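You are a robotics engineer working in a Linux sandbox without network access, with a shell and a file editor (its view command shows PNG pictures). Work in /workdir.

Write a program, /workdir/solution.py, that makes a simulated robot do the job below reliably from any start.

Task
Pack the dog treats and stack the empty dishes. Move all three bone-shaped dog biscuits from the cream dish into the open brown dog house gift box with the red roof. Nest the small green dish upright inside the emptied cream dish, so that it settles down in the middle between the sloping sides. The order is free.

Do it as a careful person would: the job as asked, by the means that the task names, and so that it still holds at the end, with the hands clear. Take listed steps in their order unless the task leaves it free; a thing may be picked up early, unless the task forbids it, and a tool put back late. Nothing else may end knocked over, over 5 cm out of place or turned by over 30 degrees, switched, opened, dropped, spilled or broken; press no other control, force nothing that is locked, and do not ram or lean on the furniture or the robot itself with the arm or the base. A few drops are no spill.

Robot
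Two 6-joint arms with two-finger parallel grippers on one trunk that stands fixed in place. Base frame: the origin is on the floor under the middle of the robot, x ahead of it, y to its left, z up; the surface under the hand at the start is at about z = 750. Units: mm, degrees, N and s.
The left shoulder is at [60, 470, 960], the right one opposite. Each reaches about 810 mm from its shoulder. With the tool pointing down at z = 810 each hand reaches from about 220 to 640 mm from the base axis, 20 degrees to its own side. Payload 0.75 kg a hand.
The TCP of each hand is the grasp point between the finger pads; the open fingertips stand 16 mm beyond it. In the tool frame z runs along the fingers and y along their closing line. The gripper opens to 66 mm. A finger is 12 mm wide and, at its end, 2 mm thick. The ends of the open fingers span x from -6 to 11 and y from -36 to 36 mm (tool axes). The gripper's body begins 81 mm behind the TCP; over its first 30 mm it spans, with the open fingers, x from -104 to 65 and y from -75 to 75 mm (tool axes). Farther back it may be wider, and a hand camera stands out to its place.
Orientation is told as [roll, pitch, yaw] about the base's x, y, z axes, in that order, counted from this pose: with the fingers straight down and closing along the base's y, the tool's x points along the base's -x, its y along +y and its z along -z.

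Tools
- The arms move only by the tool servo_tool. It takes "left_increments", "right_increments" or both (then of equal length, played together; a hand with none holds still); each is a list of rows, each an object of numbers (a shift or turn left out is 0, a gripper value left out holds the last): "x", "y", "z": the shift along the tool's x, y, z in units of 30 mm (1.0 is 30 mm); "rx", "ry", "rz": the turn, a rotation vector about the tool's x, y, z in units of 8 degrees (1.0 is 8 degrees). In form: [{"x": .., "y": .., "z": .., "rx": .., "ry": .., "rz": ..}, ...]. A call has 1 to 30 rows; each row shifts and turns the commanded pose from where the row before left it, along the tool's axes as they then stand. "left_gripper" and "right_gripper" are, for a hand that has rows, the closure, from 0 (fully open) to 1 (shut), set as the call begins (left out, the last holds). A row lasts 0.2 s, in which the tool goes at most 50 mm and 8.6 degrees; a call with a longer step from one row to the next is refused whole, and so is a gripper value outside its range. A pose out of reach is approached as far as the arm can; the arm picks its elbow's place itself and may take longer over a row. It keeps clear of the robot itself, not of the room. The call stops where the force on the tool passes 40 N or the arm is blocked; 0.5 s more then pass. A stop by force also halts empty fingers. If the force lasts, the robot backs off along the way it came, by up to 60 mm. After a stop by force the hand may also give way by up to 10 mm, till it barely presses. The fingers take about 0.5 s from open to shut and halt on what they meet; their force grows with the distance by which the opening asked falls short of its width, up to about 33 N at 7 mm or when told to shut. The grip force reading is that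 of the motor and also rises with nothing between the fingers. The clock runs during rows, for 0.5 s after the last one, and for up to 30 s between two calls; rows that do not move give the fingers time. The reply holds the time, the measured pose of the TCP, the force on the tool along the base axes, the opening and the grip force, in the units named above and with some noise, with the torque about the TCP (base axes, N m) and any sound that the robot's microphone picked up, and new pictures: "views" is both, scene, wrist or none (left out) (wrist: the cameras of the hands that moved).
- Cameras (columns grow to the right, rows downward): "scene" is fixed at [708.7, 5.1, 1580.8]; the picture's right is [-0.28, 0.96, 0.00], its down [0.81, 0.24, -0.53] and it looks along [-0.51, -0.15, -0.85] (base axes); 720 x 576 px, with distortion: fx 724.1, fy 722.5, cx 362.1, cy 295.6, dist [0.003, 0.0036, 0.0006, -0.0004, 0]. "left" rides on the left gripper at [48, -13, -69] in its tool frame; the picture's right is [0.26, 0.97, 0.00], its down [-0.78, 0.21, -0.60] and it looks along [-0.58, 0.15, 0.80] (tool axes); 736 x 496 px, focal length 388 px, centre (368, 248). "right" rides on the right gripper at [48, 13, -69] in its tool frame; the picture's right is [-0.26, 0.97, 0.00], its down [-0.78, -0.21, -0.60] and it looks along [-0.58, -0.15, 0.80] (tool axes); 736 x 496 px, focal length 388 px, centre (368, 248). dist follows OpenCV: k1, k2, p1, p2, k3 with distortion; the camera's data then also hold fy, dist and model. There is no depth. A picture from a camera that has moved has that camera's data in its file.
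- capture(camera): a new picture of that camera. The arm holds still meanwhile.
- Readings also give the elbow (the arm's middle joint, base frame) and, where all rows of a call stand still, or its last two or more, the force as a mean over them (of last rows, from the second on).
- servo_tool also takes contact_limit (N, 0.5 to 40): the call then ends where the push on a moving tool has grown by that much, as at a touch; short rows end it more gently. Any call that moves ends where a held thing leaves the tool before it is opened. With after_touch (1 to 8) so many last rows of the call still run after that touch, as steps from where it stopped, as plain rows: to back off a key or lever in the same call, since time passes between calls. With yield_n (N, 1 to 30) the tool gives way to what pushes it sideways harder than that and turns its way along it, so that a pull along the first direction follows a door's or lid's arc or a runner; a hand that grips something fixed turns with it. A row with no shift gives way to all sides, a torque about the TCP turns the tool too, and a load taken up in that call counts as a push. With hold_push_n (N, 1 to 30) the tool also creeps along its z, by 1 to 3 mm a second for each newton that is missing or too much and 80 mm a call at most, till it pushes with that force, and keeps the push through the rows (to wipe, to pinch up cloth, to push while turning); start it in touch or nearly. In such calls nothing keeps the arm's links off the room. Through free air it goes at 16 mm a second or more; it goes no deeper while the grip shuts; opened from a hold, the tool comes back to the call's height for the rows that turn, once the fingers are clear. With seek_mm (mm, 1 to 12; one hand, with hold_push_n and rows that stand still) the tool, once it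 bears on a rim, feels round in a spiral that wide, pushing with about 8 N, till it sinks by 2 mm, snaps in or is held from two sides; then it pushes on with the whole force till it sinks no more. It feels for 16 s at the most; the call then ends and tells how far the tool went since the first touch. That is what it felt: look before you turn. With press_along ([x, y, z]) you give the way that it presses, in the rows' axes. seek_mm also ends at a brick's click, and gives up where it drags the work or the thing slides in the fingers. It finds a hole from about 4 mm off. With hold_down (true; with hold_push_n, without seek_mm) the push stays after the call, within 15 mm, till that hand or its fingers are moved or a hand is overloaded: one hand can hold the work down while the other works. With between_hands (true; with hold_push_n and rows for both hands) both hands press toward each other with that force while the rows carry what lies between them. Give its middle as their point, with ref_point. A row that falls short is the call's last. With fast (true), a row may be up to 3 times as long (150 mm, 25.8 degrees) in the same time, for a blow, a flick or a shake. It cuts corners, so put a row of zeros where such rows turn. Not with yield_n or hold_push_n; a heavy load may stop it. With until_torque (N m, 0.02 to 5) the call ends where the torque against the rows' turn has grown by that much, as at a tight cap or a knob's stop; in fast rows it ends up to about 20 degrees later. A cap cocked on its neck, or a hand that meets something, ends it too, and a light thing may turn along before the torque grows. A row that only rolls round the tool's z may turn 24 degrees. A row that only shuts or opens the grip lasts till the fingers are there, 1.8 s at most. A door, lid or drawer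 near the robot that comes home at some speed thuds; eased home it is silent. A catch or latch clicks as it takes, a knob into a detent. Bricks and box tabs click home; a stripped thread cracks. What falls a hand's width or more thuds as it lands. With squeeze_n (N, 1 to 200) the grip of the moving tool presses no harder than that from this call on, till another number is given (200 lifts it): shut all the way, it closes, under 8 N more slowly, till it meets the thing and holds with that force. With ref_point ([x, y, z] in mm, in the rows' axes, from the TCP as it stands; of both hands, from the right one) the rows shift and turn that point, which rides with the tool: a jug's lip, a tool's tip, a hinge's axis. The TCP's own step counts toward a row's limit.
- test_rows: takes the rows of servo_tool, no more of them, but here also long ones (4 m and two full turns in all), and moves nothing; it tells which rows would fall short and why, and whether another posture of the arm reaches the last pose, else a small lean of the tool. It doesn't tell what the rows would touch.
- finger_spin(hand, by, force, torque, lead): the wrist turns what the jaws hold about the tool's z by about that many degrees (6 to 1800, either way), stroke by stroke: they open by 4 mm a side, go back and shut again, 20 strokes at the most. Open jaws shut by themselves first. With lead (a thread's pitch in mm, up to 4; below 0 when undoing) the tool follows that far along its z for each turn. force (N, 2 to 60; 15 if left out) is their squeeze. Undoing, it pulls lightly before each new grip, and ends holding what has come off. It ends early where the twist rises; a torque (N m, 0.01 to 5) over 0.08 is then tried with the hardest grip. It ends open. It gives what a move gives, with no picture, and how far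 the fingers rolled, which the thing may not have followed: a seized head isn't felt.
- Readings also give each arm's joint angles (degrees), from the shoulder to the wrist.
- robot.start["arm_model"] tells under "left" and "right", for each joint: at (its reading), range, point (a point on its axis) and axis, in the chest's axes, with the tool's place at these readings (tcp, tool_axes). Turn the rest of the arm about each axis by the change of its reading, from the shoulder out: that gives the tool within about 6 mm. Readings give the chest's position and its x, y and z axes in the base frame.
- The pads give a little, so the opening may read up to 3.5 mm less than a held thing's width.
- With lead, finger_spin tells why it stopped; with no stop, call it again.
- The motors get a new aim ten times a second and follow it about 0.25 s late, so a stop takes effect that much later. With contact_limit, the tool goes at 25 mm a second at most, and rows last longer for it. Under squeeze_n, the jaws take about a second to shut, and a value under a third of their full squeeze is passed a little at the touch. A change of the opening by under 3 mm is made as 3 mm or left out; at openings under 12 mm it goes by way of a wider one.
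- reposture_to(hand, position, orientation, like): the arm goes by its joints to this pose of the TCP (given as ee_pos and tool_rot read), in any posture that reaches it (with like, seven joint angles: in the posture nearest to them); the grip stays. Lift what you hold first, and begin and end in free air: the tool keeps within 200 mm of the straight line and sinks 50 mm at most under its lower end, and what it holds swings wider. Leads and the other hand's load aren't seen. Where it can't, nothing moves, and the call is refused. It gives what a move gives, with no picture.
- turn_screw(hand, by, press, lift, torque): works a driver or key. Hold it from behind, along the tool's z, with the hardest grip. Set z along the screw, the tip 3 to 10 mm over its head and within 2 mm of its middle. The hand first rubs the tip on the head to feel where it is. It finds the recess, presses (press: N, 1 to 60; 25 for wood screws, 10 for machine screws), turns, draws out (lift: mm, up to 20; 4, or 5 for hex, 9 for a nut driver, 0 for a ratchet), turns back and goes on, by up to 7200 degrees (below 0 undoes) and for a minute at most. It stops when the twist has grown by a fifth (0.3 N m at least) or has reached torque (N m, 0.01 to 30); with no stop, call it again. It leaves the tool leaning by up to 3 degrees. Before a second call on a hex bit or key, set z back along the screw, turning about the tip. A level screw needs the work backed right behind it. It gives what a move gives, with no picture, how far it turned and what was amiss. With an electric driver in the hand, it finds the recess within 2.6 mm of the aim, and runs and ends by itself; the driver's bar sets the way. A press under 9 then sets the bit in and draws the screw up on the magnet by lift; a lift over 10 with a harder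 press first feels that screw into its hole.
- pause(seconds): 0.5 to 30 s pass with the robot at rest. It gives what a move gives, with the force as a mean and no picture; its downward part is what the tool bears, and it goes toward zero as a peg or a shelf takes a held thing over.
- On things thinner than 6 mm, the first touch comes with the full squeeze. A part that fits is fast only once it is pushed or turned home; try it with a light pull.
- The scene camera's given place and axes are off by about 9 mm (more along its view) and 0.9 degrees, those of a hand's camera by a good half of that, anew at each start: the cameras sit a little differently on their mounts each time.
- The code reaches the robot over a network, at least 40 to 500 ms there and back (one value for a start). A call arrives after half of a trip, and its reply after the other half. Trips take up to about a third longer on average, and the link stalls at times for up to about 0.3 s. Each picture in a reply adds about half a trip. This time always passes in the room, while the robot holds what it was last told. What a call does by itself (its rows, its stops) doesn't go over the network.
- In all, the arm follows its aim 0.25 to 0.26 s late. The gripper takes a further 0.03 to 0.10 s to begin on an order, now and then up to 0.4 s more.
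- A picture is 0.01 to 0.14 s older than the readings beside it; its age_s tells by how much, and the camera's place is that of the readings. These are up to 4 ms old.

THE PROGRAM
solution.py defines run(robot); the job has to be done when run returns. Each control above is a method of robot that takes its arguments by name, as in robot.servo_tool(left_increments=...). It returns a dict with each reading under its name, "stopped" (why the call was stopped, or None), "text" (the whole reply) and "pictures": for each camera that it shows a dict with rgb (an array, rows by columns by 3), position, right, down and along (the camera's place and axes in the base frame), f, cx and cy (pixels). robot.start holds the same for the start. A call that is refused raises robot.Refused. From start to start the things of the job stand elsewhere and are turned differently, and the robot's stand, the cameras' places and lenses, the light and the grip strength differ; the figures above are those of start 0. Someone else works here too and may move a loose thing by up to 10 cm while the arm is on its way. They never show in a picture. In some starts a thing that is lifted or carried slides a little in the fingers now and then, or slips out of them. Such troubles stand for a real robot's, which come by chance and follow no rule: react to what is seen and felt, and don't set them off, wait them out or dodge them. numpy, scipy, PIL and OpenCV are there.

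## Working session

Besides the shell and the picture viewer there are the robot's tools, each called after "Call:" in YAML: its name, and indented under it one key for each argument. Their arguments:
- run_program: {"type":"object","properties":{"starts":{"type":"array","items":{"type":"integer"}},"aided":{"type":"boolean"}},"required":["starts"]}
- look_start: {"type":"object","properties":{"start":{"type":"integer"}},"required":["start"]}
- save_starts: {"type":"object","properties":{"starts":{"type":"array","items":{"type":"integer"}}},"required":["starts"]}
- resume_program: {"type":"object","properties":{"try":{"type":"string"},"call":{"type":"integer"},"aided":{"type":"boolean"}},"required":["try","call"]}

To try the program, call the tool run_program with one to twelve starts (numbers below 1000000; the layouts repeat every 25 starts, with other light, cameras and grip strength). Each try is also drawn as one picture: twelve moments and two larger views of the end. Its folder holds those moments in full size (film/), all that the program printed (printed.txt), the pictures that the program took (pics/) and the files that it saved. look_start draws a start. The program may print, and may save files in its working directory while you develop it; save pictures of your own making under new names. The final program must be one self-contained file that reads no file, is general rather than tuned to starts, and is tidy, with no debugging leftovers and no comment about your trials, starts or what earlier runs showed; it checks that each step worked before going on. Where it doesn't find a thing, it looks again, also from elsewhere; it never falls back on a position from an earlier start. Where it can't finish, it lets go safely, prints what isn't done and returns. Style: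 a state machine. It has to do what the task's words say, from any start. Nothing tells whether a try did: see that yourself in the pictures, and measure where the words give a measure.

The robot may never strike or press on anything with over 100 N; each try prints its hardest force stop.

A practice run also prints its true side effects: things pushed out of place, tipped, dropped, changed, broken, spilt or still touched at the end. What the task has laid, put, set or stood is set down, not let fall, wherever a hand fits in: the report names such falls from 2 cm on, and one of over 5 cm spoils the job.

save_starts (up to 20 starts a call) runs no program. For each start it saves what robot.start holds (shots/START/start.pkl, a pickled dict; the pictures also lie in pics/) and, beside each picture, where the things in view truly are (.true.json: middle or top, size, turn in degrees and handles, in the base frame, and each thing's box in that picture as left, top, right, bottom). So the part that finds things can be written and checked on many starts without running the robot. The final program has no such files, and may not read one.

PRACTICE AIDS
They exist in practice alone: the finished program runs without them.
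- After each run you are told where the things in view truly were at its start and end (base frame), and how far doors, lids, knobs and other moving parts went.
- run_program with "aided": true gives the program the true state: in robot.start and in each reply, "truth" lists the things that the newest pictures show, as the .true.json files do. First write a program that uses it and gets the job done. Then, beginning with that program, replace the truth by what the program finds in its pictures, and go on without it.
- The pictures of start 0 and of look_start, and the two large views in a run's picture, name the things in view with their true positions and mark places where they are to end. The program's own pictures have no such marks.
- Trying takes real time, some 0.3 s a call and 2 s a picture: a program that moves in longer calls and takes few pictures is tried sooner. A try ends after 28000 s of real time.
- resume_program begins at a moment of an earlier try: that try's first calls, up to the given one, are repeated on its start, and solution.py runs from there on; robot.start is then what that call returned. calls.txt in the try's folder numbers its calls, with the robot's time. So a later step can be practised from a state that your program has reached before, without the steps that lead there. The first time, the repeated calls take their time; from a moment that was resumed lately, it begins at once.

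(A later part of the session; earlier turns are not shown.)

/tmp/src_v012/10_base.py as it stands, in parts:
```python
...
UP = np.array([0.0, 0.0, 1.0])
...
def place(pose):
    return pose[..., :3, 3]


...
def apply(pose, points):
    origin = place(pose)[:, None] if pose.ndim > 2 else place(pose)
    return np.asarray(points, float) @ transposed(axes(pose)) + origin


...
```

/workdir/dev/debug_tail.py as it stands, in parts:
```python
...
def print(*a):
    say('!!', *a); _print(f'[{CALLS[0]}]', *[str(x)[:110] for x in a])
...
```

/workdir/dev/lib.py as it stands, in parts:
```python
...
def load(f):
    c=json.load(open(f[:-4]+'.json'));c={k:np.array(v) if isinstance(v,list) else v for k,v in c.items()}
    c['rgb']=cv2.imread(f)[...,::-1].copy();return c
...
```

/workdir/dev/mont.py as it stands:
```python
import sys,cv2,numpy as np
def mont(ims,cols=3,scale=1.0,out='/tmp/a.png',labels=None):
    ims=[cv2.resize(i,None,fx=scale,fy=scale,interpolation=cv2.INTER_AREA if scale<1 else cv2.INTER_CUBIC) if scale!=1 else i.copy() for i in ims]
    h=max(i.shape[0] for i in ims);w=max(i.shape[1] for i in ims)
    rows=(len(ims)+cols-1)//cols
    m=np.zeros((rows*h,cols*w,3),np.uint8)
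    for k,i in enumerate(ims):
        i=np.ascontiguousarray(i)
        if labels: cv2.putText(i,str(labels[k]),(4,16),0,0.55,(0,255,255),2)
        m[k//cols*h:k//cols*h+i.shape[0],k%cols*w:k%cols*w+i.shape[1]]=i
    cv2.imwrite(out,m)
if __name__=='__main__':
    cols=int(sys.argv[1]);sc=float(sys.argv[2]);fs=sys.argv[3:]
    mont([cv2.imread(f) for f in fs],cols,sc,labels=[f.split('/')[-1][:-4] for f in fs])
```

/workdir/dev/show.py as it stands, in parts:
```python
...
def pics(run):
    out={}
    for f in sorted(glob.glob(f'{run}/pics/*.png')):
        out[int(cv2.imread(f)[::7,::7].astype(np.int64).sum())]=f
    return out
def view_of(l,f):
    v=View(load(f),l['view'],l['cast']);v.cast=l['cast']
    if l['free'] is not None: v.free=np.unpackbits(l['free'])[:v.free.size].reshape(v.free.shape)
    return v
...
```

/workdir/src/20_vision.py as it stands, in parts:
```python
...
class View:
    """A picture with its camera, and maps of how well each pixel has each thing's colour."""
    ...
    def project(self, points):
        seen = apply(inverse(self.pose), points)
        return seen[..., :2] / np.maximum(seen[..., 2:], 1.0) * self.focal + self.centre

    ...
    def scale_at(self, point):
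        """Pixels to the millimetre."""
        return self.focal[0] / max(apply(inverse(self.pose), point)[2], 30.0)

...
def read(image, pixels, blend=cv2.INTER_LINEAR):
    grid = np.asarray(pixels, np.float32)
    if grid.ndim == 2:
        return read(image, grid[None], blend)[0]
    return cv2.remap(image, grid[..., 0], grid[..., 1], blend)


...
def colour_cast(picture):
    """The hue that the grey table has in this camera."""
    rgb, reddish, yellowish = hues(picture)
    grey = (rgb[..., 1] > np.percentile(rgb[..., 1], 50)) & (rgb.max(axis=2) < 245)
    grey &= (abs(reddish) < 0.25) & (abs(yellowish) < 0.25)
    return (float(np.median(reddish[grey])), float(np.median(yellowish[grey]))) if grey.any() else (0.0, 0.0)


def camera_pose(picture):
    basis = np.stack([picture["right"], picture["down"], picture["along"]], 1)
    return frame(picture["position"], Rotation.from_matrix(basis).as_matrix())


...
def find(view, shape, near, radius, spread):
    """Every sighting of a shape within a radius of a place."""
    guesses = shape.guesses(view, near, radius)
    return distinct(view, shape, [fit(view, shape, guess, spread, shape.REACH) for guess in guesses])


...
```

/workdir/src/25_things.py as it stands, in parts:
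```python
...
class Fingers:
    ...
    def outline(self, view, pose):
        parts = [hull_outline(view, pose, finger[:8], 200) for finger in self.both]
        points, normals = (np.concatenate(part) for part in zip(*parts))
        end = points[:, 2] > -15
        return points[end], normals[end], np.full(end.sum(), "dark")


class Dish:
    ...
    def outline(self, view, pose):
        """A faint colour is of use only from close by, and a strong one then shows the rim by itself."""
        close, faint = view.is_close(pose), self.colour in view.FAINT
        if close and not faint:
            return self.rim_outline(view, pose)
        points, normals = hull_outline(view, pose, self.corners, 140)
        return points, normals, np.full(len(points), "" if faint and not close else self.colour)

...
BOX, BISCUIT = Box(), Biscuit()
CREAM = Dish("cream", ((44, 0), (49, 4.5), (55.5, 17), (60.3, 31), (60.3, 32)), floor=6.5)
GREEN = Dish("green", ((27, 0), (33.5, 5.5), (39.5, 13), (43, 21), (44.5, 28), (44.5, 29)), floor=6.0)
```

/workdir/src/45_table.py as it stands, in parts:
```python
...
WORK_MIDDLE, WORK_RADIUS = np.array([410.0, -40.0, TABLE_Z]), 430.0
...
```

View /workdir/runs/022_start510/film.png

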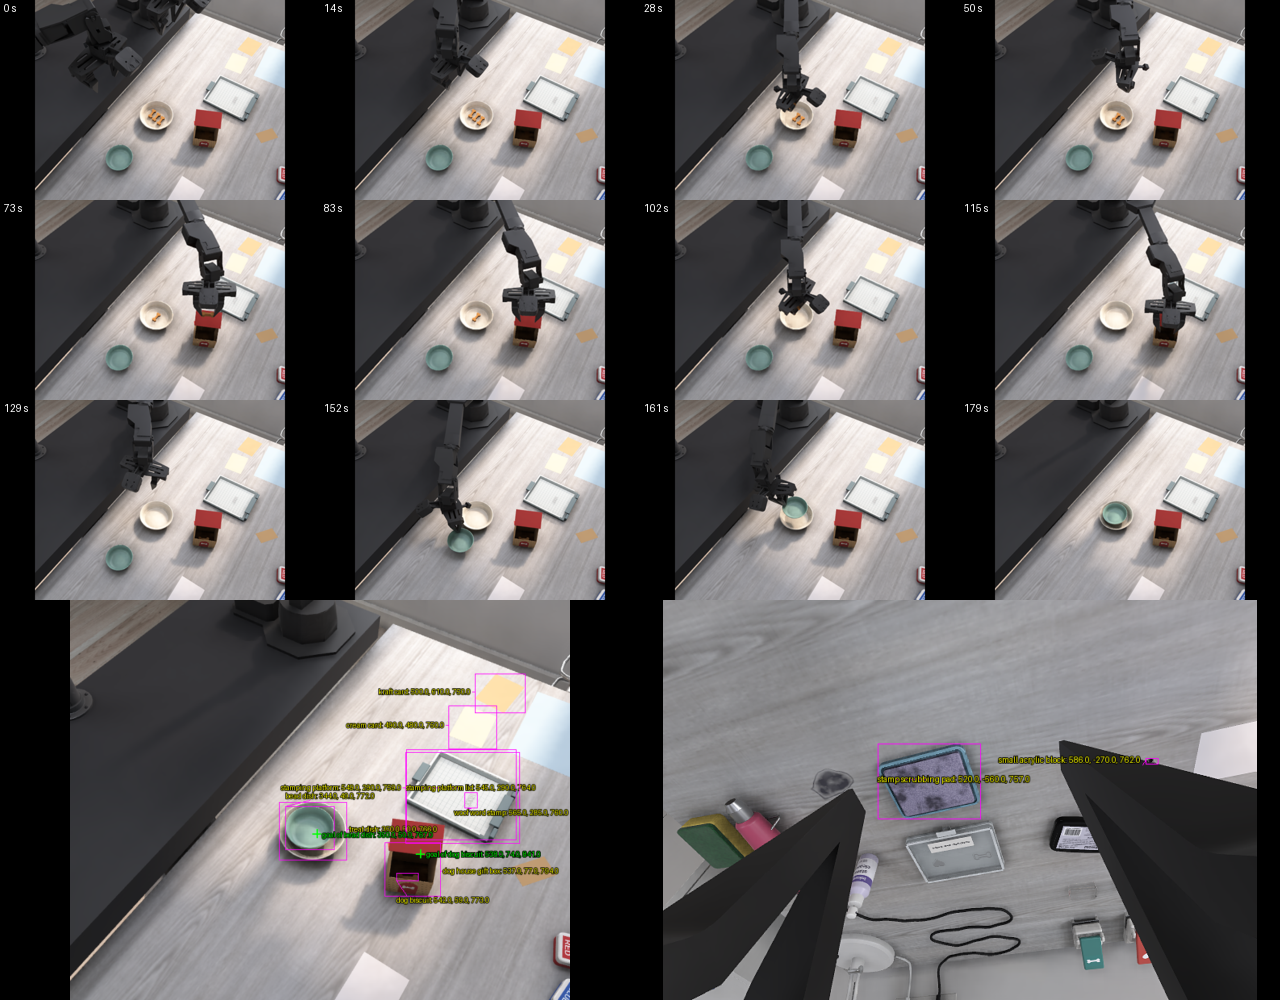

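```bash
cd /workdir && ls runs/022_start510 runs/022_start510/pics runs/022_start510/film && cat dev/show.py && cat runs/022_start510/calls.txt | cut -c1-150 | tail -22
```

```text
runs/022_start510:
calls.txt
film
film.png
pics
printed.txt
solution.py

runs/022_start510/film:
00_0s.png
01_14s.png
02_28s.png
03_50s.png
04_73s.png
05_83s.png
06_102s.png
07_115s.png
08_129s.png
09_152s.png
10_161s.png
11_179s.png

runs/022_start510/pics:
000_left.json
000_left.png
000_right.json
000_right.png
000_scene.json
000_scene.png
003_left.json
003_left.png
003_scene.json
003_scene.png
004_left.json
004_left.png
004_scene.json
004_scene.png
005_left.json
005_left.png
010_left.json
010_left.png
012_left.json
012_left.png
014_left.json
014_left.png
019_left.json
019_left.png
020_left.json
020_left.png
020_scene.json
020_scene.png
021_left.json
021_left.png
022_left.json
022_left.png
028_left.json
028_left.png
031_left.json
031_left.png
032_left.json
032_left.png
037_left.json
037_left.png
039_left.json
039_left.png
039_scene.json
039_scene.png
040_left.json
040_left.png
045_left.json
045_left.png
047_left.json
047_left.png
049_left.json
049_left.png
054_left.json
054_left.png
057_scene.json
057_scene.png
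058_left.json
058_left.png
058_scene.json
058_scene.png
059_left.json
059_left.png
059_scene.json
059_scene.png
060_left.json
060_left.png
065_left.json
065_left.png
066_left.json
066_left.png
066_scene.json
066_scene.png
067_left.json
067_left.png
067_scene.json
067_scene.png
068_left.json
068_left.png
068_scene.json
068_scene.png
073_left.json
073_left.png
073_scene.json
073_scene.png
075_scene.json
075_scene.png
"""python3 -m dev.show RUN cols scale call[s|w] ... : pictures with the best logged fits"""
from dev.lib import *
import os
SH=dict(BOX=BOX,CREAM=CREAM,GREEN=GREEN,BISCUIT=BISCUIT)
def pics(run):
    out={}
    for f in sorted(glob.glob(f'{run}/pics/*.png')):
        out[int(cv2.imread(f)[::7,::7].astype(np.int64).sum())]=f
    return out
def view_of(l,f):
    v=View(load(f),l['view'],l['cast']);v.cast=l['cast']
    if l['free'] is not None: v.free=np.unpackbits(l['free'])[:v.free.size].reshape(v.free.shape)
    return v
if __name__=='__main__':
    run=glob.glob(f'runs/{sys.argv[1]}*')[0];L=[l for l in pickle.load(open(run+'/log.pkl','rb')) if l['kind']=='fit'];P=pics(run);ims=[];labs=[]
    for a in sys.argv[4:]:
        sc=a.endswith('s');n=int(a.rstrip('s'));ls=[l for l in L if l['call']==n and l['scene']==sc]
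        if not ls: print('none',a);continue
        f=P[ls[0]['key']];im=cv2.imread(f)
        for name in SH:
            k=sorted([l for l in ls if l['name']==name],key=lambda l:-l['support'])[:3 if name=='BISCUIT' else 1]
            for l in k: overlay(im,view_of(l,f),SH[name],l['pose'],(0,255,0) if l['support']>.6 else (255,0,255))
        ims.append(im);labs.append(f'{a} {os.path.basename(f)}')
    mont(ims,int(sys.argv[2]),float(sys.argv[3]),labels=labs)
38 113.0 s servo_tool
39 114.7 s servo_tool
40 117.0 s servo_tool
41 122.4 s servo_tool
42 122.7 s capture
43 128.9 s servo_tool
44 135.6 s servo_tool
45 140.1 s servo_tool
46 142.0 s servo_tool
47 143.4 s servo_tool
48 145.9 s servo_tool
49 147.6 s servo_tool
50 151.5 s servo_tool
51 158.3 s servo_tool
52 160.6 s servo_tool
53 163.0 s servo_tool
54 164.7 s servo_tool
55 166.4 s servo_tool
56 168.4 s servo_tool
57 172.4 s servo_tool
58 178.4 s servo_tool
59 178.7 s capture
```

```bash
cd /workdir && cat > dev/t_final.py <<'EOF'
"""python3 -m dev.t_final PREFIX : crops of the last scene picture of each try (box and dishes)"""
from dev.lib import *
import os
ims=[];labs=[]
for run in sorted(glob.glob(f'runs/{sys.argv[1]}*')):
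    f=sorted(glob.glob(f'{run}/pics/*_scene.png'))[-1]
    im=cv2.imread(f)
    p=load(f); v=View(p,camera_pose(p),colour_cast(p))
    out=[]
    for sh in (BOX,CREAM):
        s=find(v,sh,WORK_MIDDLE,WORK_RADIUS,(15,15,12,.5,.5,15))
        c=v.project(place(s[0].pose)+(45 if sh is BOX else 20)*UP).astype(int) if s else np.array([360,288])
        r=62
        pad=cv2.copyMakeBorder(im,r,r,r,r,cv2.BORDER_CONSTANT)
        crop=pad[c[1]:c[1]+2*r,c[0]:c[0]+2*r]
        crop=(255*(crop/255.)**(0.6 if sh is BOX else 1)).astype(np.uint8)
        out.append(cv2.resize(crop,(240,240),interpolation=cv2.INTER_CUBIC))
    ims.append(np.hstack(out));labs.append(run[-3:])
mont(ims,3,1.0,labels=labs)
EOF
python3 -m dev.t_final 022_ && echo ok
```

```text
ok
```

View /tmp/a.png

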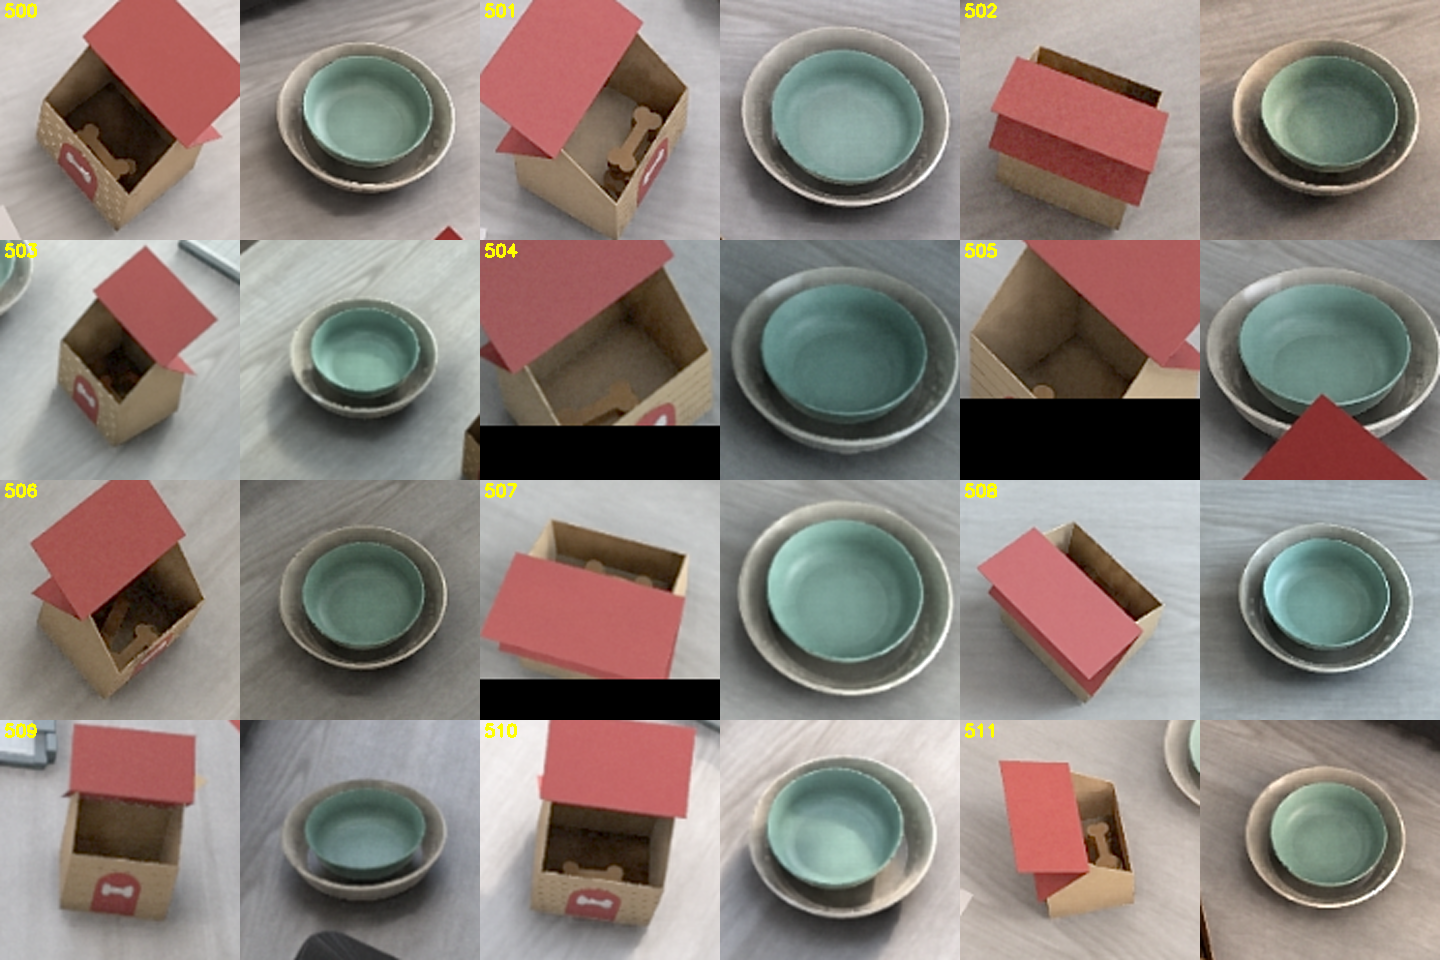

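```bash
cd /workdir && cat > dev/t_wrist.py <<'EOF'
"""python3 -m dev.t_wrist RUN... : wrist pictures in which red fills much of the view (over the box)"""
from dev.lib import *
import os
ims=[];labs=[]
for r in sys.argv[3:]:
    run=glob.glob(f'runs/{r}*')[0]
    for f in sorted(glob.glob(f'{run}/pics/*_left.png')+glob.glob(f'{run}/pics/*_right.png')):
        im=cv2.imread(f).astype(float)
        kraft=(im[...,2]>1.2*im[...,1])&(im[...,2]>25)
        if kraft.mean()>0.10:
            ims.append((255*(im/255)**0.55).astype(np.uint8));labs.append(run[-3:]+' '+os.path.basename(f)[:5])
mont(ims,int(sys.argv[1]),float(sys.argv[2]),labels=labs)
print(len(ims))
EOF
python3 -m dev.t_wrist 5 0.42 022_start502 022_start509
```

```text
23
```

View /tmp/a.png

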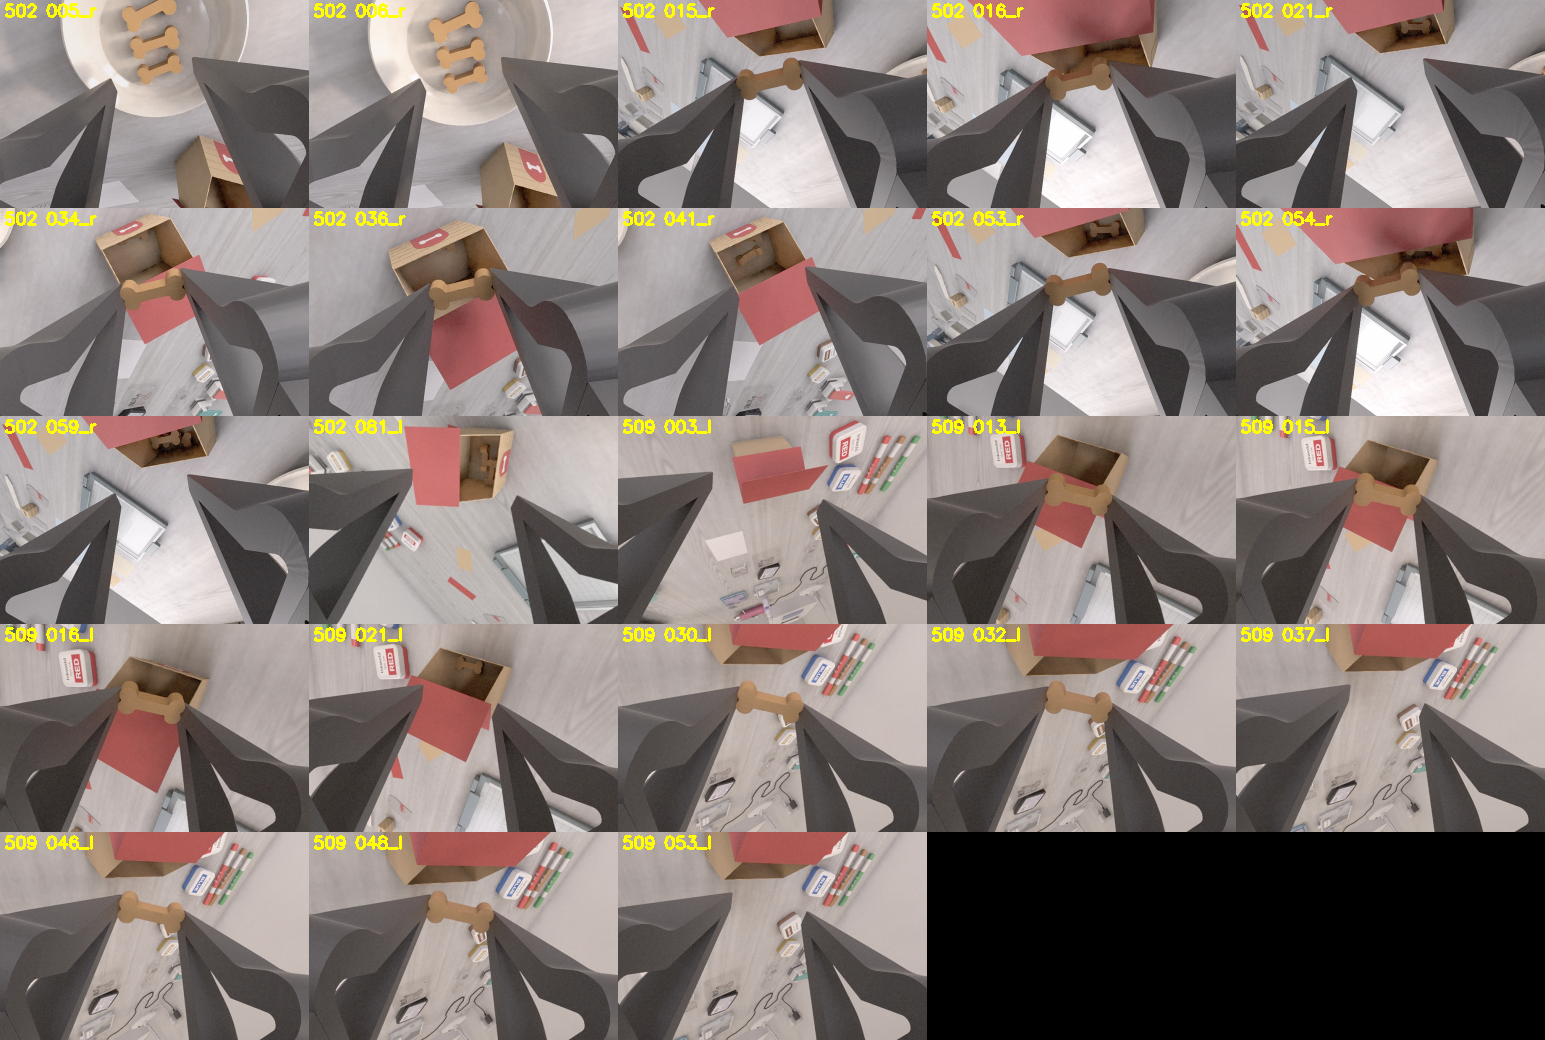

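```bash
cd /workdir && cp solution.py dev/final_v1.py && cat dev/debug_tail.py dev/t_set.py && cat build.sh && ls runs | cut -c1-3 | sort | uniq -c
```

```text
# ---- development logging
import pickle, time, traceback
np.set_printoptions(precision=1, suppress=True, linewidth=200)
LOG = []; TXT = []; CALLS = [0]; CUR = {}
_print = print
def say(*a): TXT.append(' '.join(str(x) for x in a))
def print(*a):
    say('!!', *a); _print(f'[{CALLS[0]}]', *[str(x)[:110] for x in a])
class Spy:
    def __init__(s, r): s.r = r; s.start = r.start; s.Refused = r.Refused; s.last = {}
    def __getattr__(s, n):
        def call(**k):
            o = getattr(s.r, n)(**k); CALLS[0] += 1
            t = o['text'].lower()
            if o['stopped'] or 'sound' in t or 'thud' in t: say('   TEXT', o['stopped'], [l for l in o['text'].split('\n') if 'sound' in l.lower() or 'thud' in l])
            if o.get('truth'):
                now = {}
                for t in o['truth']:
                    if t['name'] in ('dog biscuit', 'dog house gift box', 'bead dish', 'treat dish'): now.setdefault(t['name'][:9], []).append((*t['centre'], t.get('yaw'), t.get('tilt')))
                new = {k: v for k, v in now.items() if s.last.get(k) != v}; s.last.update(now)
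                if new: say('   truth', new)
            return o
        return call
def _state(name):
    f = getattr(Job, name)
    def g(s): say('##', name); return f(s)
    setattr(Job, name, g)
for _n in 'begin survey search reach_biscuit take_biscuit find_box reach_box release_biscuit check_dishes reach_dish take_dish carry_dish centre_dish set_dish recover put_down'.split():
    if hasattr(Job, _n): _state(_n)
_follow = Arm.follow
def follow(s, way, speed, **k):
    q0 = s.linkage.joints(s.reading)
    try: _follow(s, way, speed, **k)
    finally:
        q = s.linkage.joints(s.reading)
        say(f'[{CALLS[0]}] t={s.reply["time_s"]:.0f} {s.hand[0]} to', place(way[-1]), 'err', place(s.pose) - place(way[-1]), 'rot', length(turn_between(s.pose, way[-1])).round(1), 'q', q.round(), 'F', np.array(s.reply[s.hand + '_wrist_force']).round(), 'op', s.opening, s.reply[s.hand + '_grasp_force'])
        LOG.append(dict(kind='move', call=CALLS[0], hand=s.hand, way=s.linkage.joints(s.as_read(way)), q0=q0, q=q, aim=s.linkage.joints(s.aim), stopped=s.reply['stopped'], load=s.load and s.load.shape is GREEN, err=place(s.pose) - place(way[-1]), F=s.reply[s.hand + '_wrist_force'], speed=speed))
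Arm.follow = follow
_view = View.__init__
def vinit(s, picture, pose, cast):
    _view(s, picture, pose, cast); s.key = (int(np.asarray(picture['rgb'])[::7, ::7].astype(np.int64).sum())); s.cast = cast; s.call = CALLS[0]; s.scene = picture['rgb'].shape[0] > 520
View.__init__ = vinit
_fit = fit
NAMES = {BOX: 'BOX', CREAM: 'CREAM', GREEN: 'GREEN', BISCUIT: 'BISCUIT'}
FREE = {}
def fit(view, shape, guess, spread, reach):
    r = _fit(view, shape, guess, spread, reach)
    if shape in NAMES:
        free = None if view.scene else FREE.setdefault((view.key, int(view.free.sum())), np.packbits(view.free))
        LOG.append(dict(kind='fit', key=view.key, call=view.call, scene=view.scene, cast=view.cast, view=view.pose.copy(), name=NAMES[shape], guess=guess, pose=r.pose, support=r.support, shown=r.shown, spread=spread, reach=reach, free=free, tool=CUR['job'].hand.pose if 'job' in CUR else None))
    return r
def _tell(tag, shape, r, guess=None):
    say(f'      {tag} {NAMES[shape]} {place(r.pose)}', '' if guess is None else f'd {place(r.pose) - place(guess)}', f'yaw {yaw_of(r.pose):.1f} tilt {tilt_of(r.pose):.1f} sup {r.support:.2f} shown {r.shown:.2f}')
_distinct = distinct
def distinct(view, shape, sightings):
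    k = _distinct(view, shape, sightings)
    if not view.scene or shape is BISCUIT:
        for r in k: _tell('scene' if view.scene else 'found', shape, r)
        if not k and sightings: _tell('NONE; best', shape, max(sightings, key=merit))
    return k
_again = find_again
def find_again(view, shape, expected, spread, shifts):
    n = len(LOG); p = _again(view, shape, expected, spread, shifts)
    b = max((Sighting(l['pose'], l['support'], l['shown']) for l in LOG[n:]), key=merit)
    _tell(('again' if p is not None else 'AGAIN FAILED') + f' x{len(LOG) - n}', shape, b, expected); return p
_level = Arm.level_by
def level_by(s, seen):
    r = _level(s, seen); say('      level: skew', Rotation.from_matrix(s.skew).as_rotvec(degrees=True), 'rise', round(s.rise, 1), '->', place(r)); return r
Arm.level_by = level_by
_ml = Hand.measure_load
def ml(s):
    r = _ml(s); say('      load', r, place(s.load.pose), 'z', axes(s.load.pose)[:, 2] * 57.3, f'depth {s.pinch_depth():.1f}' if s.load.shape is GREEN else ''); return r
Hand.measure_load = ml
_ci = Hand.close_in
def ci(s, thing, rel, *so):
    say(f'   plan cost {s.plan.cost:.0f} at', place(s.plan.pose), 'lean', round(180 - tilt_of(s.plan.pose)), 'opening', round(s.plan.opening), 'standoffs', np.array(so)); return _ci(s, thing, rel, *so)
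Hand.close_in = ci
_watch = Table.watch
def watch(s, view, shapes):
    before = dict(s.things); _watch(s, view, shapes)
    for k, p in s.things.items():
        if before.get(k) is not p: say('      watch', NAMES[k], place(p), f'{yaw_of(p):.0f}', 'was', place(before[k]) if k in before else None)
Table.watch = watch
def dump():
    pickle.dump(LOG, open('log.pkl', 'wb')); open('log.txt', 'w').write('\n'.join(TXT) + '\n')
def run(robot):
    t0 = time.time()
    try:
        CUR['job'] = Job(Spy(robot)); CUR['job'].run()
    except Exception:
        say(traceback.format_exc()); _print(traceback.format_exc()[-900:])
    _print('calls', CALLS[0], 'real s', round(time.time() - t0), 'cpu s', round(time.process_time()))
    dump()
import re,glob,sys,ast,numpy as np
for run in sorted(sum([glob.glob(f'runs/{a}*') for a in sys.argv[1:]],[])):
    try: L=open(run+'/log.txt').read().split('\n')
    except: continue
    g=c=None;row=None;rows=[];Fs=[]
    for l in L:
        if l.startswith('   truth'):
            d=ast.literal_eval(l[9:])
            if 'bead dish' in d: g=np.array(d['bead dish'][0][:2])
            if 'treat dis' in d: c=np.array(d['treat dis'][0][:2])
        if l.startswith('## set_dish'): row=[g-c];Fs=[lastF];rows.append((row,Fs))
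        elif l.startswith('##'): row=None
        elif l.startswith('[') :
            m=re.search(r'F \[(.*?)\]',l);lastF=[int(float(x)) for x in m.group(1).split()]
            if row is not None: row.append(g-c);Fs.append(lastF)
    for row,Fs in rows: print(run[5:], ' '.join(f'({a[0]:2.0f},{a[1]:2.0f})' for a in row), f'{np.hypot(*row[-1]):.1f}', ' '.join(str(f).replace(' ','') for f in Fs[:3]))
#!/bin/sh
cd /workdir
cat src/*.py > solution.py
[ "$1" = dev ] && cat dev/debug_tail.py >> solution.py
[ -n "$2" ] && cat "$2" >> solution.py
python3 -c "import ast;ast.parse(open('solution.py').read())" && wc -l solution.py
      1 003
      1 004
      1 005
      3 006
      1 007
      1 008
      1 009
      2 010
      6 011
     12 012
     12 013
     12 014
     12 015
     11 020
      6 021
     12 022
```

```bash
cd /workdir && python3 -m dev.t_set 013 014 015 020 021 | cut -c1-130
```

```text
013_start102 ( 4, 0) ( 3, 1) ( 5, 2) ( 7, 1) 7.1 [-9,-26,2] [-8,-24,5] [5,19,12]
013_start102 ( 1, 2) (-1, 1) (-1, 1) (-1, 1) 1.4 [-6,25,1] [-1,3,5] [-2,8,6]
013_start105 (-3, 3) (-2,-3) (-1,-1) (-1,-2) 2.2 [-7,-24,1] [-2,-3,4] [-2,-5,6]
013_start107 (-2,-4) (-1, 1) (-2, 0) (-2, 0) 2.0 [-4,-16,4] [-4,-12,4] [1,8,8]
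013_start108 (-2,-1) ( 1,-2) ( 3, 1) ( 4, 2) 4.5 [10,24,-6] [2,4,4] [-6,-13,8]
013_start108 ( 0, 2) ( 0,-1) ( 2, 1) ( 3, 1) 3.2 [8,25,-6] [2,5,6] [-6,-18,9]
013_start116 (-2,-1) ( 0,-1) (-1, 0) (-1, 0) 1.0 [8,21,-6] [0,2,4] [3,12,11]
013_start117 ( 0,-1) ( 0,-1) ( 0, 0) ( 1,-1) 1.4 [-1,-8,-6] [1,6,5] [-6,-14,8]
013_start120 ( 2, 0) ( 1,-1) ( 2, 1) ( 2, 1) 2.2 [-7,-21,2] [1,2,5] [3,12,11]
013_start121 ( 0, 2) ( 1, 2) ( 1, 1) ( 0, 0) 0.0 [-11,12,2] [1,-1,6] [0,4,10]
013_start123 ( 0,-2) (-1,-1) ( 1, 0) ( 1, 0) 1.0 [-4,-14,3] [2,4,5] [2,6,8]
013_start124 ( 0,-3) ( 0,-3) ( 0,-3) ( 0,-3) 3.0 [11,12,-6] [1,0,5] [-1,-3,7]
013_start128 (-1,-3) ( 0, 0) ( 2,-1) ( 1,-1) 1.4 [-9,-19,1] [-6,-12,4] [-1,-2,6]
013_start134 (-1,-3) ( 0,-1) ( 1, 0) ( 1, 0) 1.0 [-14,-20,1] [-2,-2,5] [0,-2,7]
014_start102 ( 5, 0) ( 4, 0) ( 3, 1) ( 3, 1) 3.2 [-9,-26,2] [2,5,4] [-5,-12,10]
014_start102 (-1, 0) ( 0, 2) (-1, 2) (-1, 2) 2.2 [-6,-19,1] [1,6,6] [2,5,7]
014_start124 (-1, 0) (-2, 2) (-2, 4) (-3, 4) 5.0 [-9,-28,0] [-1,-5,4] [4,10,4]
014_start124 ( 0,-5) ( 0, 0) ( 0, 1) ( 0, 1) 1.0 [7,9,-7] [-10,-11,4] [-9,-12,6]
014_start200 (-5,-1) ( 0,-3) ( 2,-1) ( 2,-1) 2.2 [-9,-12,3] [-9,-11,4] [2,-1,10]
014_start201 ( 1, 0) ( 3,-1) ( 2, 0) ( 2, 0) 2.0 [-10,-18,3] [1,6,5] [-2,-5,9]
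014_start203 (-3, 0) (-4, 0) (-3, 1) (-4, 1) 4.1 [-9,-21,1] [2,4,5] [-9,-19,5]
014_start206 (-1, 0) ( 2, 0) ( 3, 0) ( 4,-1) 4.1 [-8,-21,1] [0,0,4] [2,6,9]
014_start210 ( 1, 6) ( 0, 2) ( 2, 2) ( 2, 3) 3.6 [-7,-24,2] [0,2,4] [1,11,10]
014_start210 ( 2,-1) ( 2,-1) ( 3, 1) ( 3, 2) 3.6 [-7,-20,1] [0,-1,7] [-7,-16,13]
014_start212 ( 0,-3) ( 0,-4) ( 0,-2) ( 1,-2) 2.2 [-10,-10,2] [1,1,5] [-8,-12,8]
014_start213 ( 1, 1) ( 0, 0) ( 0, 0) (-1, 0) 1.0 [-9,21,1] [2,-4,5] [2,-6,6]
014_start215 (-1, 0) ( 0,-2) ( 4,-5) ( 5,-6) 7.8 [5,-17,-6] [-5,13,5] [-2,6,7]
014_start215 ( 3, 3) ( 4, 3) ( 4, 3) ( 4, 3) 5.0 [7,22,-7] [2,4,6] [-5,-16,10]
014_start215 ( 1,-4) ( 1,-1) ( 2, 2) ( 2, 2) 2.8 [-8,-26,2] [-8,-24,3] [2,7,9]
014_start219 (-4, 1) ( 0,-3) ( 2,-4) ( 1,-5) 5.1 [9,-16,-5] [-9,15,2] [-3,3,5]
014_start222 ( 2,-4) ( 0,-1) (-1, 0) (-2, 0) 2.0 [7,-20,-7] [2,-4,5] [-5,16,7]
015_start25 (-1, 0) ( 0, 0) ( 2, 0) ( 1, 0) 1.0 [-5,-12,5] [-6,-9,6] [1,2,9]
015_start26 ( 3,-3) ( 8,-1) ( 6,-1) ( 6,-1) 6.1 [2,4,-7] [1,3,5] [0,-2,10]
015_start26 ( 0,-2) ( 2,-6) ( 3,-7) ( 3,-6) 6.7 [-11,18,2] [0,-1,6] [-1,1,9]
015_start27 ( 3,-2) ( 3, 0) ( 3, 1) ( 3, 0) 3.0 [-10,-24,1] [1,7,5] [2,7,8]
015_start28 ( 2, 0) ( 2,-1) ( 2, 0) ( 2, 0) 2.0 [-9,-20,1] [0,-1,4] [-8,-13,5]
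015_start29 ( 1, 1) ( 2, 3) ( 2, 2) ( 1, 2) 2.2 [-8,-26,2] [2,8,5] [3,12,7]
015_start31 ( 0, 0) ( 2,-1) ( 3, 0) ( 3, 0) 3.0 [-8,-20,2] [0,1,4] [-8,-20,9]
015_start32 ( 0, 2) ( 1, 2) ( 2, 0) ( 2, 0) 2.0 [6,-15,-6] [2,-3,6] [0,2,10]
015_start33 (-3,-1) ( 0,-1) ( 0,-1) ( 0,-1) 1.0 [10,23,-6] [2,6,4] [-6,-9,9]
015_start34 ( 1,-3) ( 3,-1) ( 3, 0) ( 3,-1) 3.2 [-11,-16,1] [2,2,4] [0,0,7]
015_start35 ( 1,-1) ( 3, 2) ( 2, 1) ( 1, 1) 1.4 [-14,-14,3] [0,-1,6] [2,4,5]
015_start36 ( 0,-1) ( 1,-1) ( 2, 2) ( 3, 3) 4.2 [-7,-13,2] [1,3,6] [1,3,12]
020_start30 (-2, 2) ( 0, 0) ( 1, 1) ( 1, 0) 1.0 [-7,-22,2] [0,5,4] [2,7,7]
020_start401 ( 2, 0) ( 5,-1) ( 4, 1) ( 2, 2) 2.8 [-11,-19,1] [0,1,4] [6,10,10]
020_start421 ( 0,-2) ( 1,-2) ( 1,-1) ( 2,-2) 2.8 [15,21,-5] [3,4,5] [4,4,6]
020_start425 ( 0, 1) (-2,-3) ( 1,-1) ( 1,-1) 1.4 [-8,-12,2] [2,3,6] [-6,-10,8]
020_start433 (-1,-2) ( 0,-1) ( 1,-1) ( 1,-1) 1.4 [9,22,-7] [1,3,5] [-4,-6,10]
020_start435 (-2, 1) (-1, 1) (-1, 1) (-1, 1) 1.4 [-4,11,2] [0,-1,5] [-4,6,6]
020_start437 (-1,-1) ( 0,-2) ( 1, 0) ( 1, 0) 1.0 [7,-16,-5] [-2,3,6] [-4,8,5]
020_start442 ( 0, 0) ( 0,-1) (-1,-1) (-3,-1) 3.2 [6,15,-6] [1,6,5] [-2,-9,6]
020_start445 ( 0, 1) ( 0,-1) ( 0, 1) ( 0, 1) 1.0 [-9,-23,1] [2,6,5] [-9,-19,7]
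020_start451 ( 0,-2) ( 2,-2) ( 1, 2) ( 1, 2) 2.2 [9,20,-6] [-1,-3,6] [-7,-16,8]
020_start451 ( 0, 1) ( 2, 0) ( 0, 1) ( 0, 1) 1.0 [11,-26,-5] [1,-4,6] [3,-5,5]
020_start453 ( 1, 2) (-2, 1) (-2, 0) (-3, 0) 3.0 [-2,-4,-3] [0,-2,4] [-2,-4,5]
021_start402 (-1,-1) ( 0, 4) ( 0, 1) ( 1, 1) 1.4 [-9,-24,1] [-2,-5,4] [0,4,7]
021_start404 ( 4, 0) ( 3, 0) ( 2, 2) ( 2, 2) 2.8 [-9,-29,1] [2,8,4] [-5,-17,4]
021_start405 (-2, 4) (-1, 0) (-1, 1) ( 0, 2) 2.0 [-3,-10,3] [2,7,6] [-6,-14,8]
021_start406 ( 1,-1) ( 2, 4) ( 1, 1) ( 2, 1) 2.2 [-4,-12,3] [9,21,-6] [0,2,9]
021_start406 ( 2, 1) ( 0,-2) ( 3, 1) ( 3, 0) 3.0 [5,11,-6] [0,0,5] [-7,-16,11]
021_start406 ( 1, 0) (-1,-1) ( 0, 0) ( 1, 1) 1.4 [11,25,-5] [0,-1,4] [-7,-13,9]
021_start407 ( 2, 1) ( 0,-2) ( 1, 0) ( 1, 0) 1.0 [7,26,-4] [-5,-15,3] [-7,-21,7]
```

```bash
cd /workdir && cat > dev/t_meas.py <<'EOF'
import re,glob,sys,ast,numpy as np
from dev.lib import *
E=[]
for run in sorted(sum([glob.glob(f'runs/{a}*') for a in sys.argv[1:]],[])):
    try: L=open(run+'/log.txt').read().split('\n')
    except: continue
    g=c=None;state=prev=None;call=0;want=[]
    for l in L:
        if l.startswith('   truth'):
            d=ast.literal_eval(l[9:])
            if 'bead dish' in d: g=np.array(d['bead dish'][0][:2])
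            if 'treat dis' in d: c=np.array(d['treat dis'][0][:2])
        if l.startswith('##'): prev,state=state,l[3:]
        if l.startswith('['): call=int(l[1:l.index(']')])
        if prev=='set_dish' and state=='check_dishes' and 'found GREEN' in l: want.append((call,g-c))
    if not want: continue
    LG=[l for l in pickle.load(open(run+'/log.pkl','rb')) if l['kind']=='fit' and not l['scene']]
    for call,t in want:
        def best(n):
            k=[l for l in LG if l['call']==call and l['name']==n]
            return max(k,key=lambda l:l['support']*np.sqrt(l['shown'])) if k else None
        G,C=best('GREEN'),best('CREAM')
        if not G or not C: continue
        def st(l,dish,z):
            p=apply(l['pose'],dish.height*UP)-dish.height*UP; s=p-place(l['view']); return p+s*(z-p[2])/s[2]
        m=(st(G,GREEN,756.5)-st(C,CREAM,750))[:2]
        E.append(m-t)
        print(run[5:],call,'true',t,'meas',m.round(1),'err %.1f'%np.hypot(*(m-t)),'sup %.2f %.2f shown %.2f %.2f'%(G['support'],C['support'],G['shown'],C['shown']),'z %.1f %.1f'%(place(G['pose'])[2],place(C['pose'])[2]),'eye',(place(G['view'])-place(C['pose'])).round())
E=np.array(E);print(E.mean(0),E.std(0))
EOF
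python3 -m dev.t_meas 014 015 020 021 | cut -c1-150
```

```text
014_start102 61 true [3. 1.] meas [5.5 2.6] err 3.0 sup 1.00 0.92 shown 1.00 1.00 z 762.1 752.6 eye [-152.  -25.  316.]
014_start102 75 true [-1.  2.] meas [-0.2  4.5] err 2.6 sup 1.00 0.94 shown 1.00 1.00 z 764.2 756.2 eye [ -58. -122.  329.]
014_start124 64 true [-3.  4.] meas [-2.1  4.7] err 1.1 sup 1.00 1.00 shown 1.00 1.00 z 753.7 751.6 eye [-70.  -3. 344.]
014_start124 97 true [0. 1.] meas [-0.1  0.8] err 0.2 sup 1.00 1.00 shown 1.00 1.00 z 760.4 757.8 eye [ 84.  20. 339.]
014_start200 57 true [ 2. -1.] meas [ 4.4 -0.8] err 2.4 sup 0.98 0.88 shown 1.00 1.00 z 761.7 753.8 eye [-102.   27.  214.]
014_start201 57 true [2. 0.] meas [3.  2.6] err 2.7 sup 0.99 0.94 shown 1.00 1.00 z 763.2 756.0 eye [ -49. -118.  327.]
014_start203 61 true [-4.  1.] meas [-3.5  3.4] err 2.4 sup 1.00 0.91 shown 1.00 1.00 z 762.6 753.7 eye [-122. -134.  307.]
014_start206 62 true [ 4. -1.] meas [4.5 1.8] err 2.8 sup 1.00 0.93 shown 1.00 0.96 z 761.5 753.4 eye [-135. -106.  312.]
014_start210 59 true [2. 3.] meas [3.2 5.6] err 2.9 sup 0.99 0.97 shown 1.00 1.00 z 759.7 752.2 eye [-88. -99. 324.]
014_start210 73 true [3. 2.] meas [4.2 4.8] err 3.1 sup 0.99 0.97 shown 1.00 1.00 z 759.5 752.0 eye [-93. -98. 328.]
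014_start212 60 true [ 1. -2.] meas [-1.4 -1.3] err 2.4 sup 0.98 0.95 shown 1.00 1.00 z 762.6 755.1 eye [ 91. 123. 236.]
014_start213 107 true [-1.  0.] meas [ 0.4 -0.9] err 1.6 sup 1.00 1.00 shown 1.00 1.00 z 757.2 754.9 eye [-51. 109. 332.]
014_start215 77 true [ 5. -6.] meas [ 4.6 -3.3] err 2.8 sup 0.89 0.85 shown 1.00 1.00 z 760.1 751.7 eye [  97. -116.  237.]
014_start215 90 true [4. 3.] meas [7.1 5. ] err 3.7 sup 0.83 0.90 shown 1.00 1.00 z 756.4 751.1 eye [-155.  -30.  239.]
014_start215 102 true [2. 2.] meas [4.4 5.2] err 4.0 sup 0.92 0.88 shown 1.00 1.00 z 752.9 749.7 eye [-155. -129.  300.]
014_start219 57 true [ 1. -5.] meas [ 1.1 -3.8] err 1.2 sup 1.00 0.90 shown 1.00 1.00 z 756.3 747.4 eye [-51. 119. 331.]
014_start222 57 true [-2.  0.] meas [ 2.3 -0.1] err 4.3 sup 0.74 0.90 shown 1.00 1.00 z 755.3 751.1 eye [-154.   63.  235.]
015_start25 128 true [1. 0.] meas [ 2.9 -0.1] err 2.0 sup 1.00 0.92 shown 1.00 1.00 z 759.4 753.1 eye [-65. 102. 257.]
015_start26 84 true [ 6. -1.] meas [ 9.  -0.5] err 3.0 sup 0.99 0.93 shown 1.00 1.00 z 762.0 754.1 eye [-113.   39.  257.]
015_start26 99 true [ 3. -6.] meas [ 4.4 -4.2] err 2.2 sup 1.00 0.94 shown 1.00 1.00 z 759.3 751.8 eye [-163.  -30.  309.]
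015_start27 75 true [3. 0.] meas [ 3.8 -0.6] err 1.0 sup 1.00 1.00 shown 1.00 1.00 z 755.2 752.8 eye [-54. 124. 328.]
015_start28 93 true [2. 0.] meas [4.4 0.9] err 2.6 sup 1.00 0.90 shown 1.00 1.00 z 760.0 753.6 eye [-108.   -5.  257.]
015_start29 75 true [1. 2.] meas [3.6 2.7] err 2.7 sup 1.00 0.94 shown 1.00 0.93 z 759.5 750.1 eye [-111.   66.  336.]
015_start31 74 true [3. 0.] meas [3.9 1.3] err 1.5 sup 0.96 0.98 shown 1.00 1.00 z 762.5 756.6 eye [-56. -38. 344.]
015_start32 74 true [2. 0.] meas [3.8 2.1] err 2.8 sup 1.00 0.92 shown 1.00 1.00 z 760.3 753.2 eye [-143.  -53.  320.]
015_start33 72 true [ 0. -1.] meas [-0.2  1.5] err 2.5 sup 0.88 0.89 shown 1.00 0.93 z 759.9 751.7 eye [-145. -135.  296.]
015_start34 101 true [ 3. -1.] meas [3.5 1.1] err 2.1 sup 0.98 0.98 shown 1.00 1.00 z 756.5 751.5 eye [-26. -87. 342.]
015_start35 83 true [1. 1.] meas [2.3 0.6] err 1.3 sup 1.00 1.00 shown 1.00 1.00 z 757.3 755.0 eye [-52. 124. 329.]
015_start36 68 true [3. 3.] meas [2.7 3.1] err 0.3 sup 1.00 0.92 shown 1.00 1.00 z 762.0 749.6 eye [-16. 142. 330.]
020_start30 57 true [1. 0.] meas [1.4 2.7] err 2.7 sup 0.75 0.94 shown 0.80 0.79 z 756.3 753.8 eye [-69. -63. 342.]
020_start401 60 true [2. 2.] meas [2.  2.1] err 0.1 sup 0.87 0.95 shown 1.00 0.94 z 761.6 751.8 eye [-89.  76. 262.]
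020_start421 58 true [ 2. -2.] meas [ 2.9 -0.3] err 2.0 sup 0.81 0.95 shown 0.58 0.65 z 753.7 747.0 eye [-57. -36. 232.]
020_start425 64 true [ 1. -1.] meas [ 3.  -0.9] err 2.0 sup 1.00 0.92 shown 1.00 1.00 z 761.6 752.3 eye [-69. 114. 330.]
020_start433 57 true [ 1. -1.] meas [ 2.3 -0. ] err 1.6 sup 1.00 0.94 shown 1.00 1.00 z 768.6 760.1 eye [-72.  -7. 344.]
020_start435 67 true [-1.  1.] meas [0.7 1.6] err 1.8 sup 0.84 0.89 shown 1.00 0.91 z 758.0 750.8 eye [-131.  105.  231.]
020_start437 64 true [1. 0.] meas [-0.8 -1.4] err 2.3 sup 0.95 0.92 shown 1.00 1.00 z 756.3 747.6 eye [ 25. 155. 323.]
020_start442 64 true [-3. -1.] meas [-0. -0.] err 3.1 sup 0.93 0.91 shown 1.00 0.86 z 753.3 748.1 eye [-142.  -10.  248.]
020_start445 61 true [0. 1.] meas [-0.2  4. ] err 3.0 sup 1.00 0.88 shown 1.00 1.00 z 761.4 750.4 eye [ -63. -124.  335.]
020_start451 66 true [1. 2.] meas [4.8 3.9] err 4.3 sup 0.78 0.87 shown 1.00 1.00 z 761.6 755.1 eye [-169.  -11.  227.]
020_start451 89 true [0. 1.] meas [-1.3 -1.8] err 3.1 sup 0.93 0.73 shown 1.00 1.00 z 748.7 744.5 eye [ 34. 175. 232.]
020_start453 64 true [-3.  0.] meas [-2.9  0.9] err 0.9 sup 0.66 0.84 shown 1.00 1.00 z 758.3 748.3 eye [-108.  108.  249.]
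021_start402 85 true [1. 1.] meas [ 0.7 -0.3] err 1.3 sup 1.00 1.00 shown 1.00 1.00 z 754.7 752.2 eye [-53. 126. 328.]
021_start404 92 true [2. 2.] meas [2.2 0.1] err 1.9 sup 1.00 0.99 shown 1.00 1.00 z 762.4 759.2 eye [-59. 130. 323.]
021_start405 77 true [0. 2.] meas [1.4 4.4] err 2.8 sup 0.99 0.89 shown 1.00 0.86 z 759.2 753.7 eye [ -76. -147.  321.]
021_start406 78 true [2. 1.] meas [4.7 4.1] err 4.2 sup 0.86 0.90 shown 1.00 1.00 z 758.0 753.6 eye [-138.  -84.  236.]
021_start406 90 true [3. 0.] meas [6.1 3.7] err 4.8 sup 0.83 0.91 shown 1.00 1.00 z 757.6 753.3 eye [-137.  -84.  236.]
021_start406 102 true [1. 1.] meas [3.8 3.6] err 3.9 sup 0.83 0.91 shown 1.00 1.00 z 757.4 753.2 eye [-137.  -83.  235.]
021_start407 72 true [1. 0.] meas [2.2 1.7] err 2.1 sup 1.00 0.95 shown 1.00 1.00 z 758.4 748.7 eye [-71.   2. 358.]
[1.2 1.2] [1.4 1.5]
```

```bash
cd /workdir && cat dev/lib.py && cat > dev/t_meas2.py <<'EOF'
from dev.lib import *
from dev.show import pics, view_of
ims=[];labs=[]
for r,call in (('021_start406',90),('020_start451',66),('014_start210',59),('021_start402',85),('015_start28',93),('020_start445',61)):
    run='runs/'+r;P=pics(run)
    LG=[l for l in pickle.load(open(run+'/log.pkl','rb')) if l['kind']=='fit' and not l['scene'] and l['call']==call]
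    f=P[LG[0]['key']];v=view_of(LG[0],f)
    best=lambda n:max([l for l in LG if l['name']==n],key=lambda l:l['support']*np.sqrt(l['shown']))
    c=v.project(place(best('CREAM')['pose'])+32*UP);r0=int(v.scale_at(place(best('CREAM')['pose']))*78)
    im=cv2.imread(f);S=480/(2*r0)
    M=np.array([[S,0,240-S*c[0]],[0,S,240-S*c[1]]]);im=cv2.warpAffine(im,M,(480,480),flags=cv2.INTER_CUBIC)
    for sh,n in ((CREAM,'CREAM'),(GREEN,'GREEN')):
        p=best(n)['pose'];pts=sh.outline(v,p)[0]
        for q in v.project(apply(p,pts))[::2]: cv2.circle(im,tuple(np.round(M@np.r_[q,1]).astype(int)),1,(0,0,255),-1)
    ims.append(im);labs.append(r[4:])
mont(ims,3,1.0,labels=labs)
EOF
python3 -m dev.t_meas2
```

```text
import glob,json,pickle,sys,time
sys.path.insert(0,'/workdir/dev')
from mont import mont
for _f in sorted(glob.glob('/workdir/src/*.py')): exec(compile(open(_f).read(),_f,'exec'))
np.set_printoptions(precision=1,suppress=True,linewidth=200)
def load(f):
    c=json.load(open(f[:-4]+'.json'));c={k:np.array(v) if isinstance(v,list) else v for k,v in c.items()}
    c['rgb']=cv2.imread(f)[...,::-1].copy();return c
def truth(s):
    T=json.load(open(f'/workdir/shots/{s%25}/pics/000_scene.true.json'))['things'];o={}
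    for t in T: o.setdefault(t['name'],[]).append(t)
    r=o['gift box roof'][0];b=o['dog house gift box'][0];c=o['treat dish'][0];g=o['bead dish'][0]
    return dict(box=upright(*r['pivot'][:2],750,b['yaw']),cream=upright(*c['centre'][:2],750,c['yaw']),green=upright(*g['centre'][:2],750,g['yaw']),bis=[upright(*t['centre'][:2],761.2,t['yaw']) for t in o['dog biscuit']])
def draw(im,uv,col=(0,255,0),S=1):
    for p in uv: cv2.circle(im,tuple(np.round((np.clip(p,-5000,5000)*S+(S-1)/2)*8).astype(int).tolist()),7,col,-1,cv2.LINE_AA,3)
def overlay(im,v,shape,pose,col=(0,255,0),S=1):
    uv=v.project(apply(pose,shape.outline(v,pose)[0]));draw(im,uv[v.shows(uv)],col,S)
wrap=lambda a,p=360:(a+p/2)%p-p/2
```

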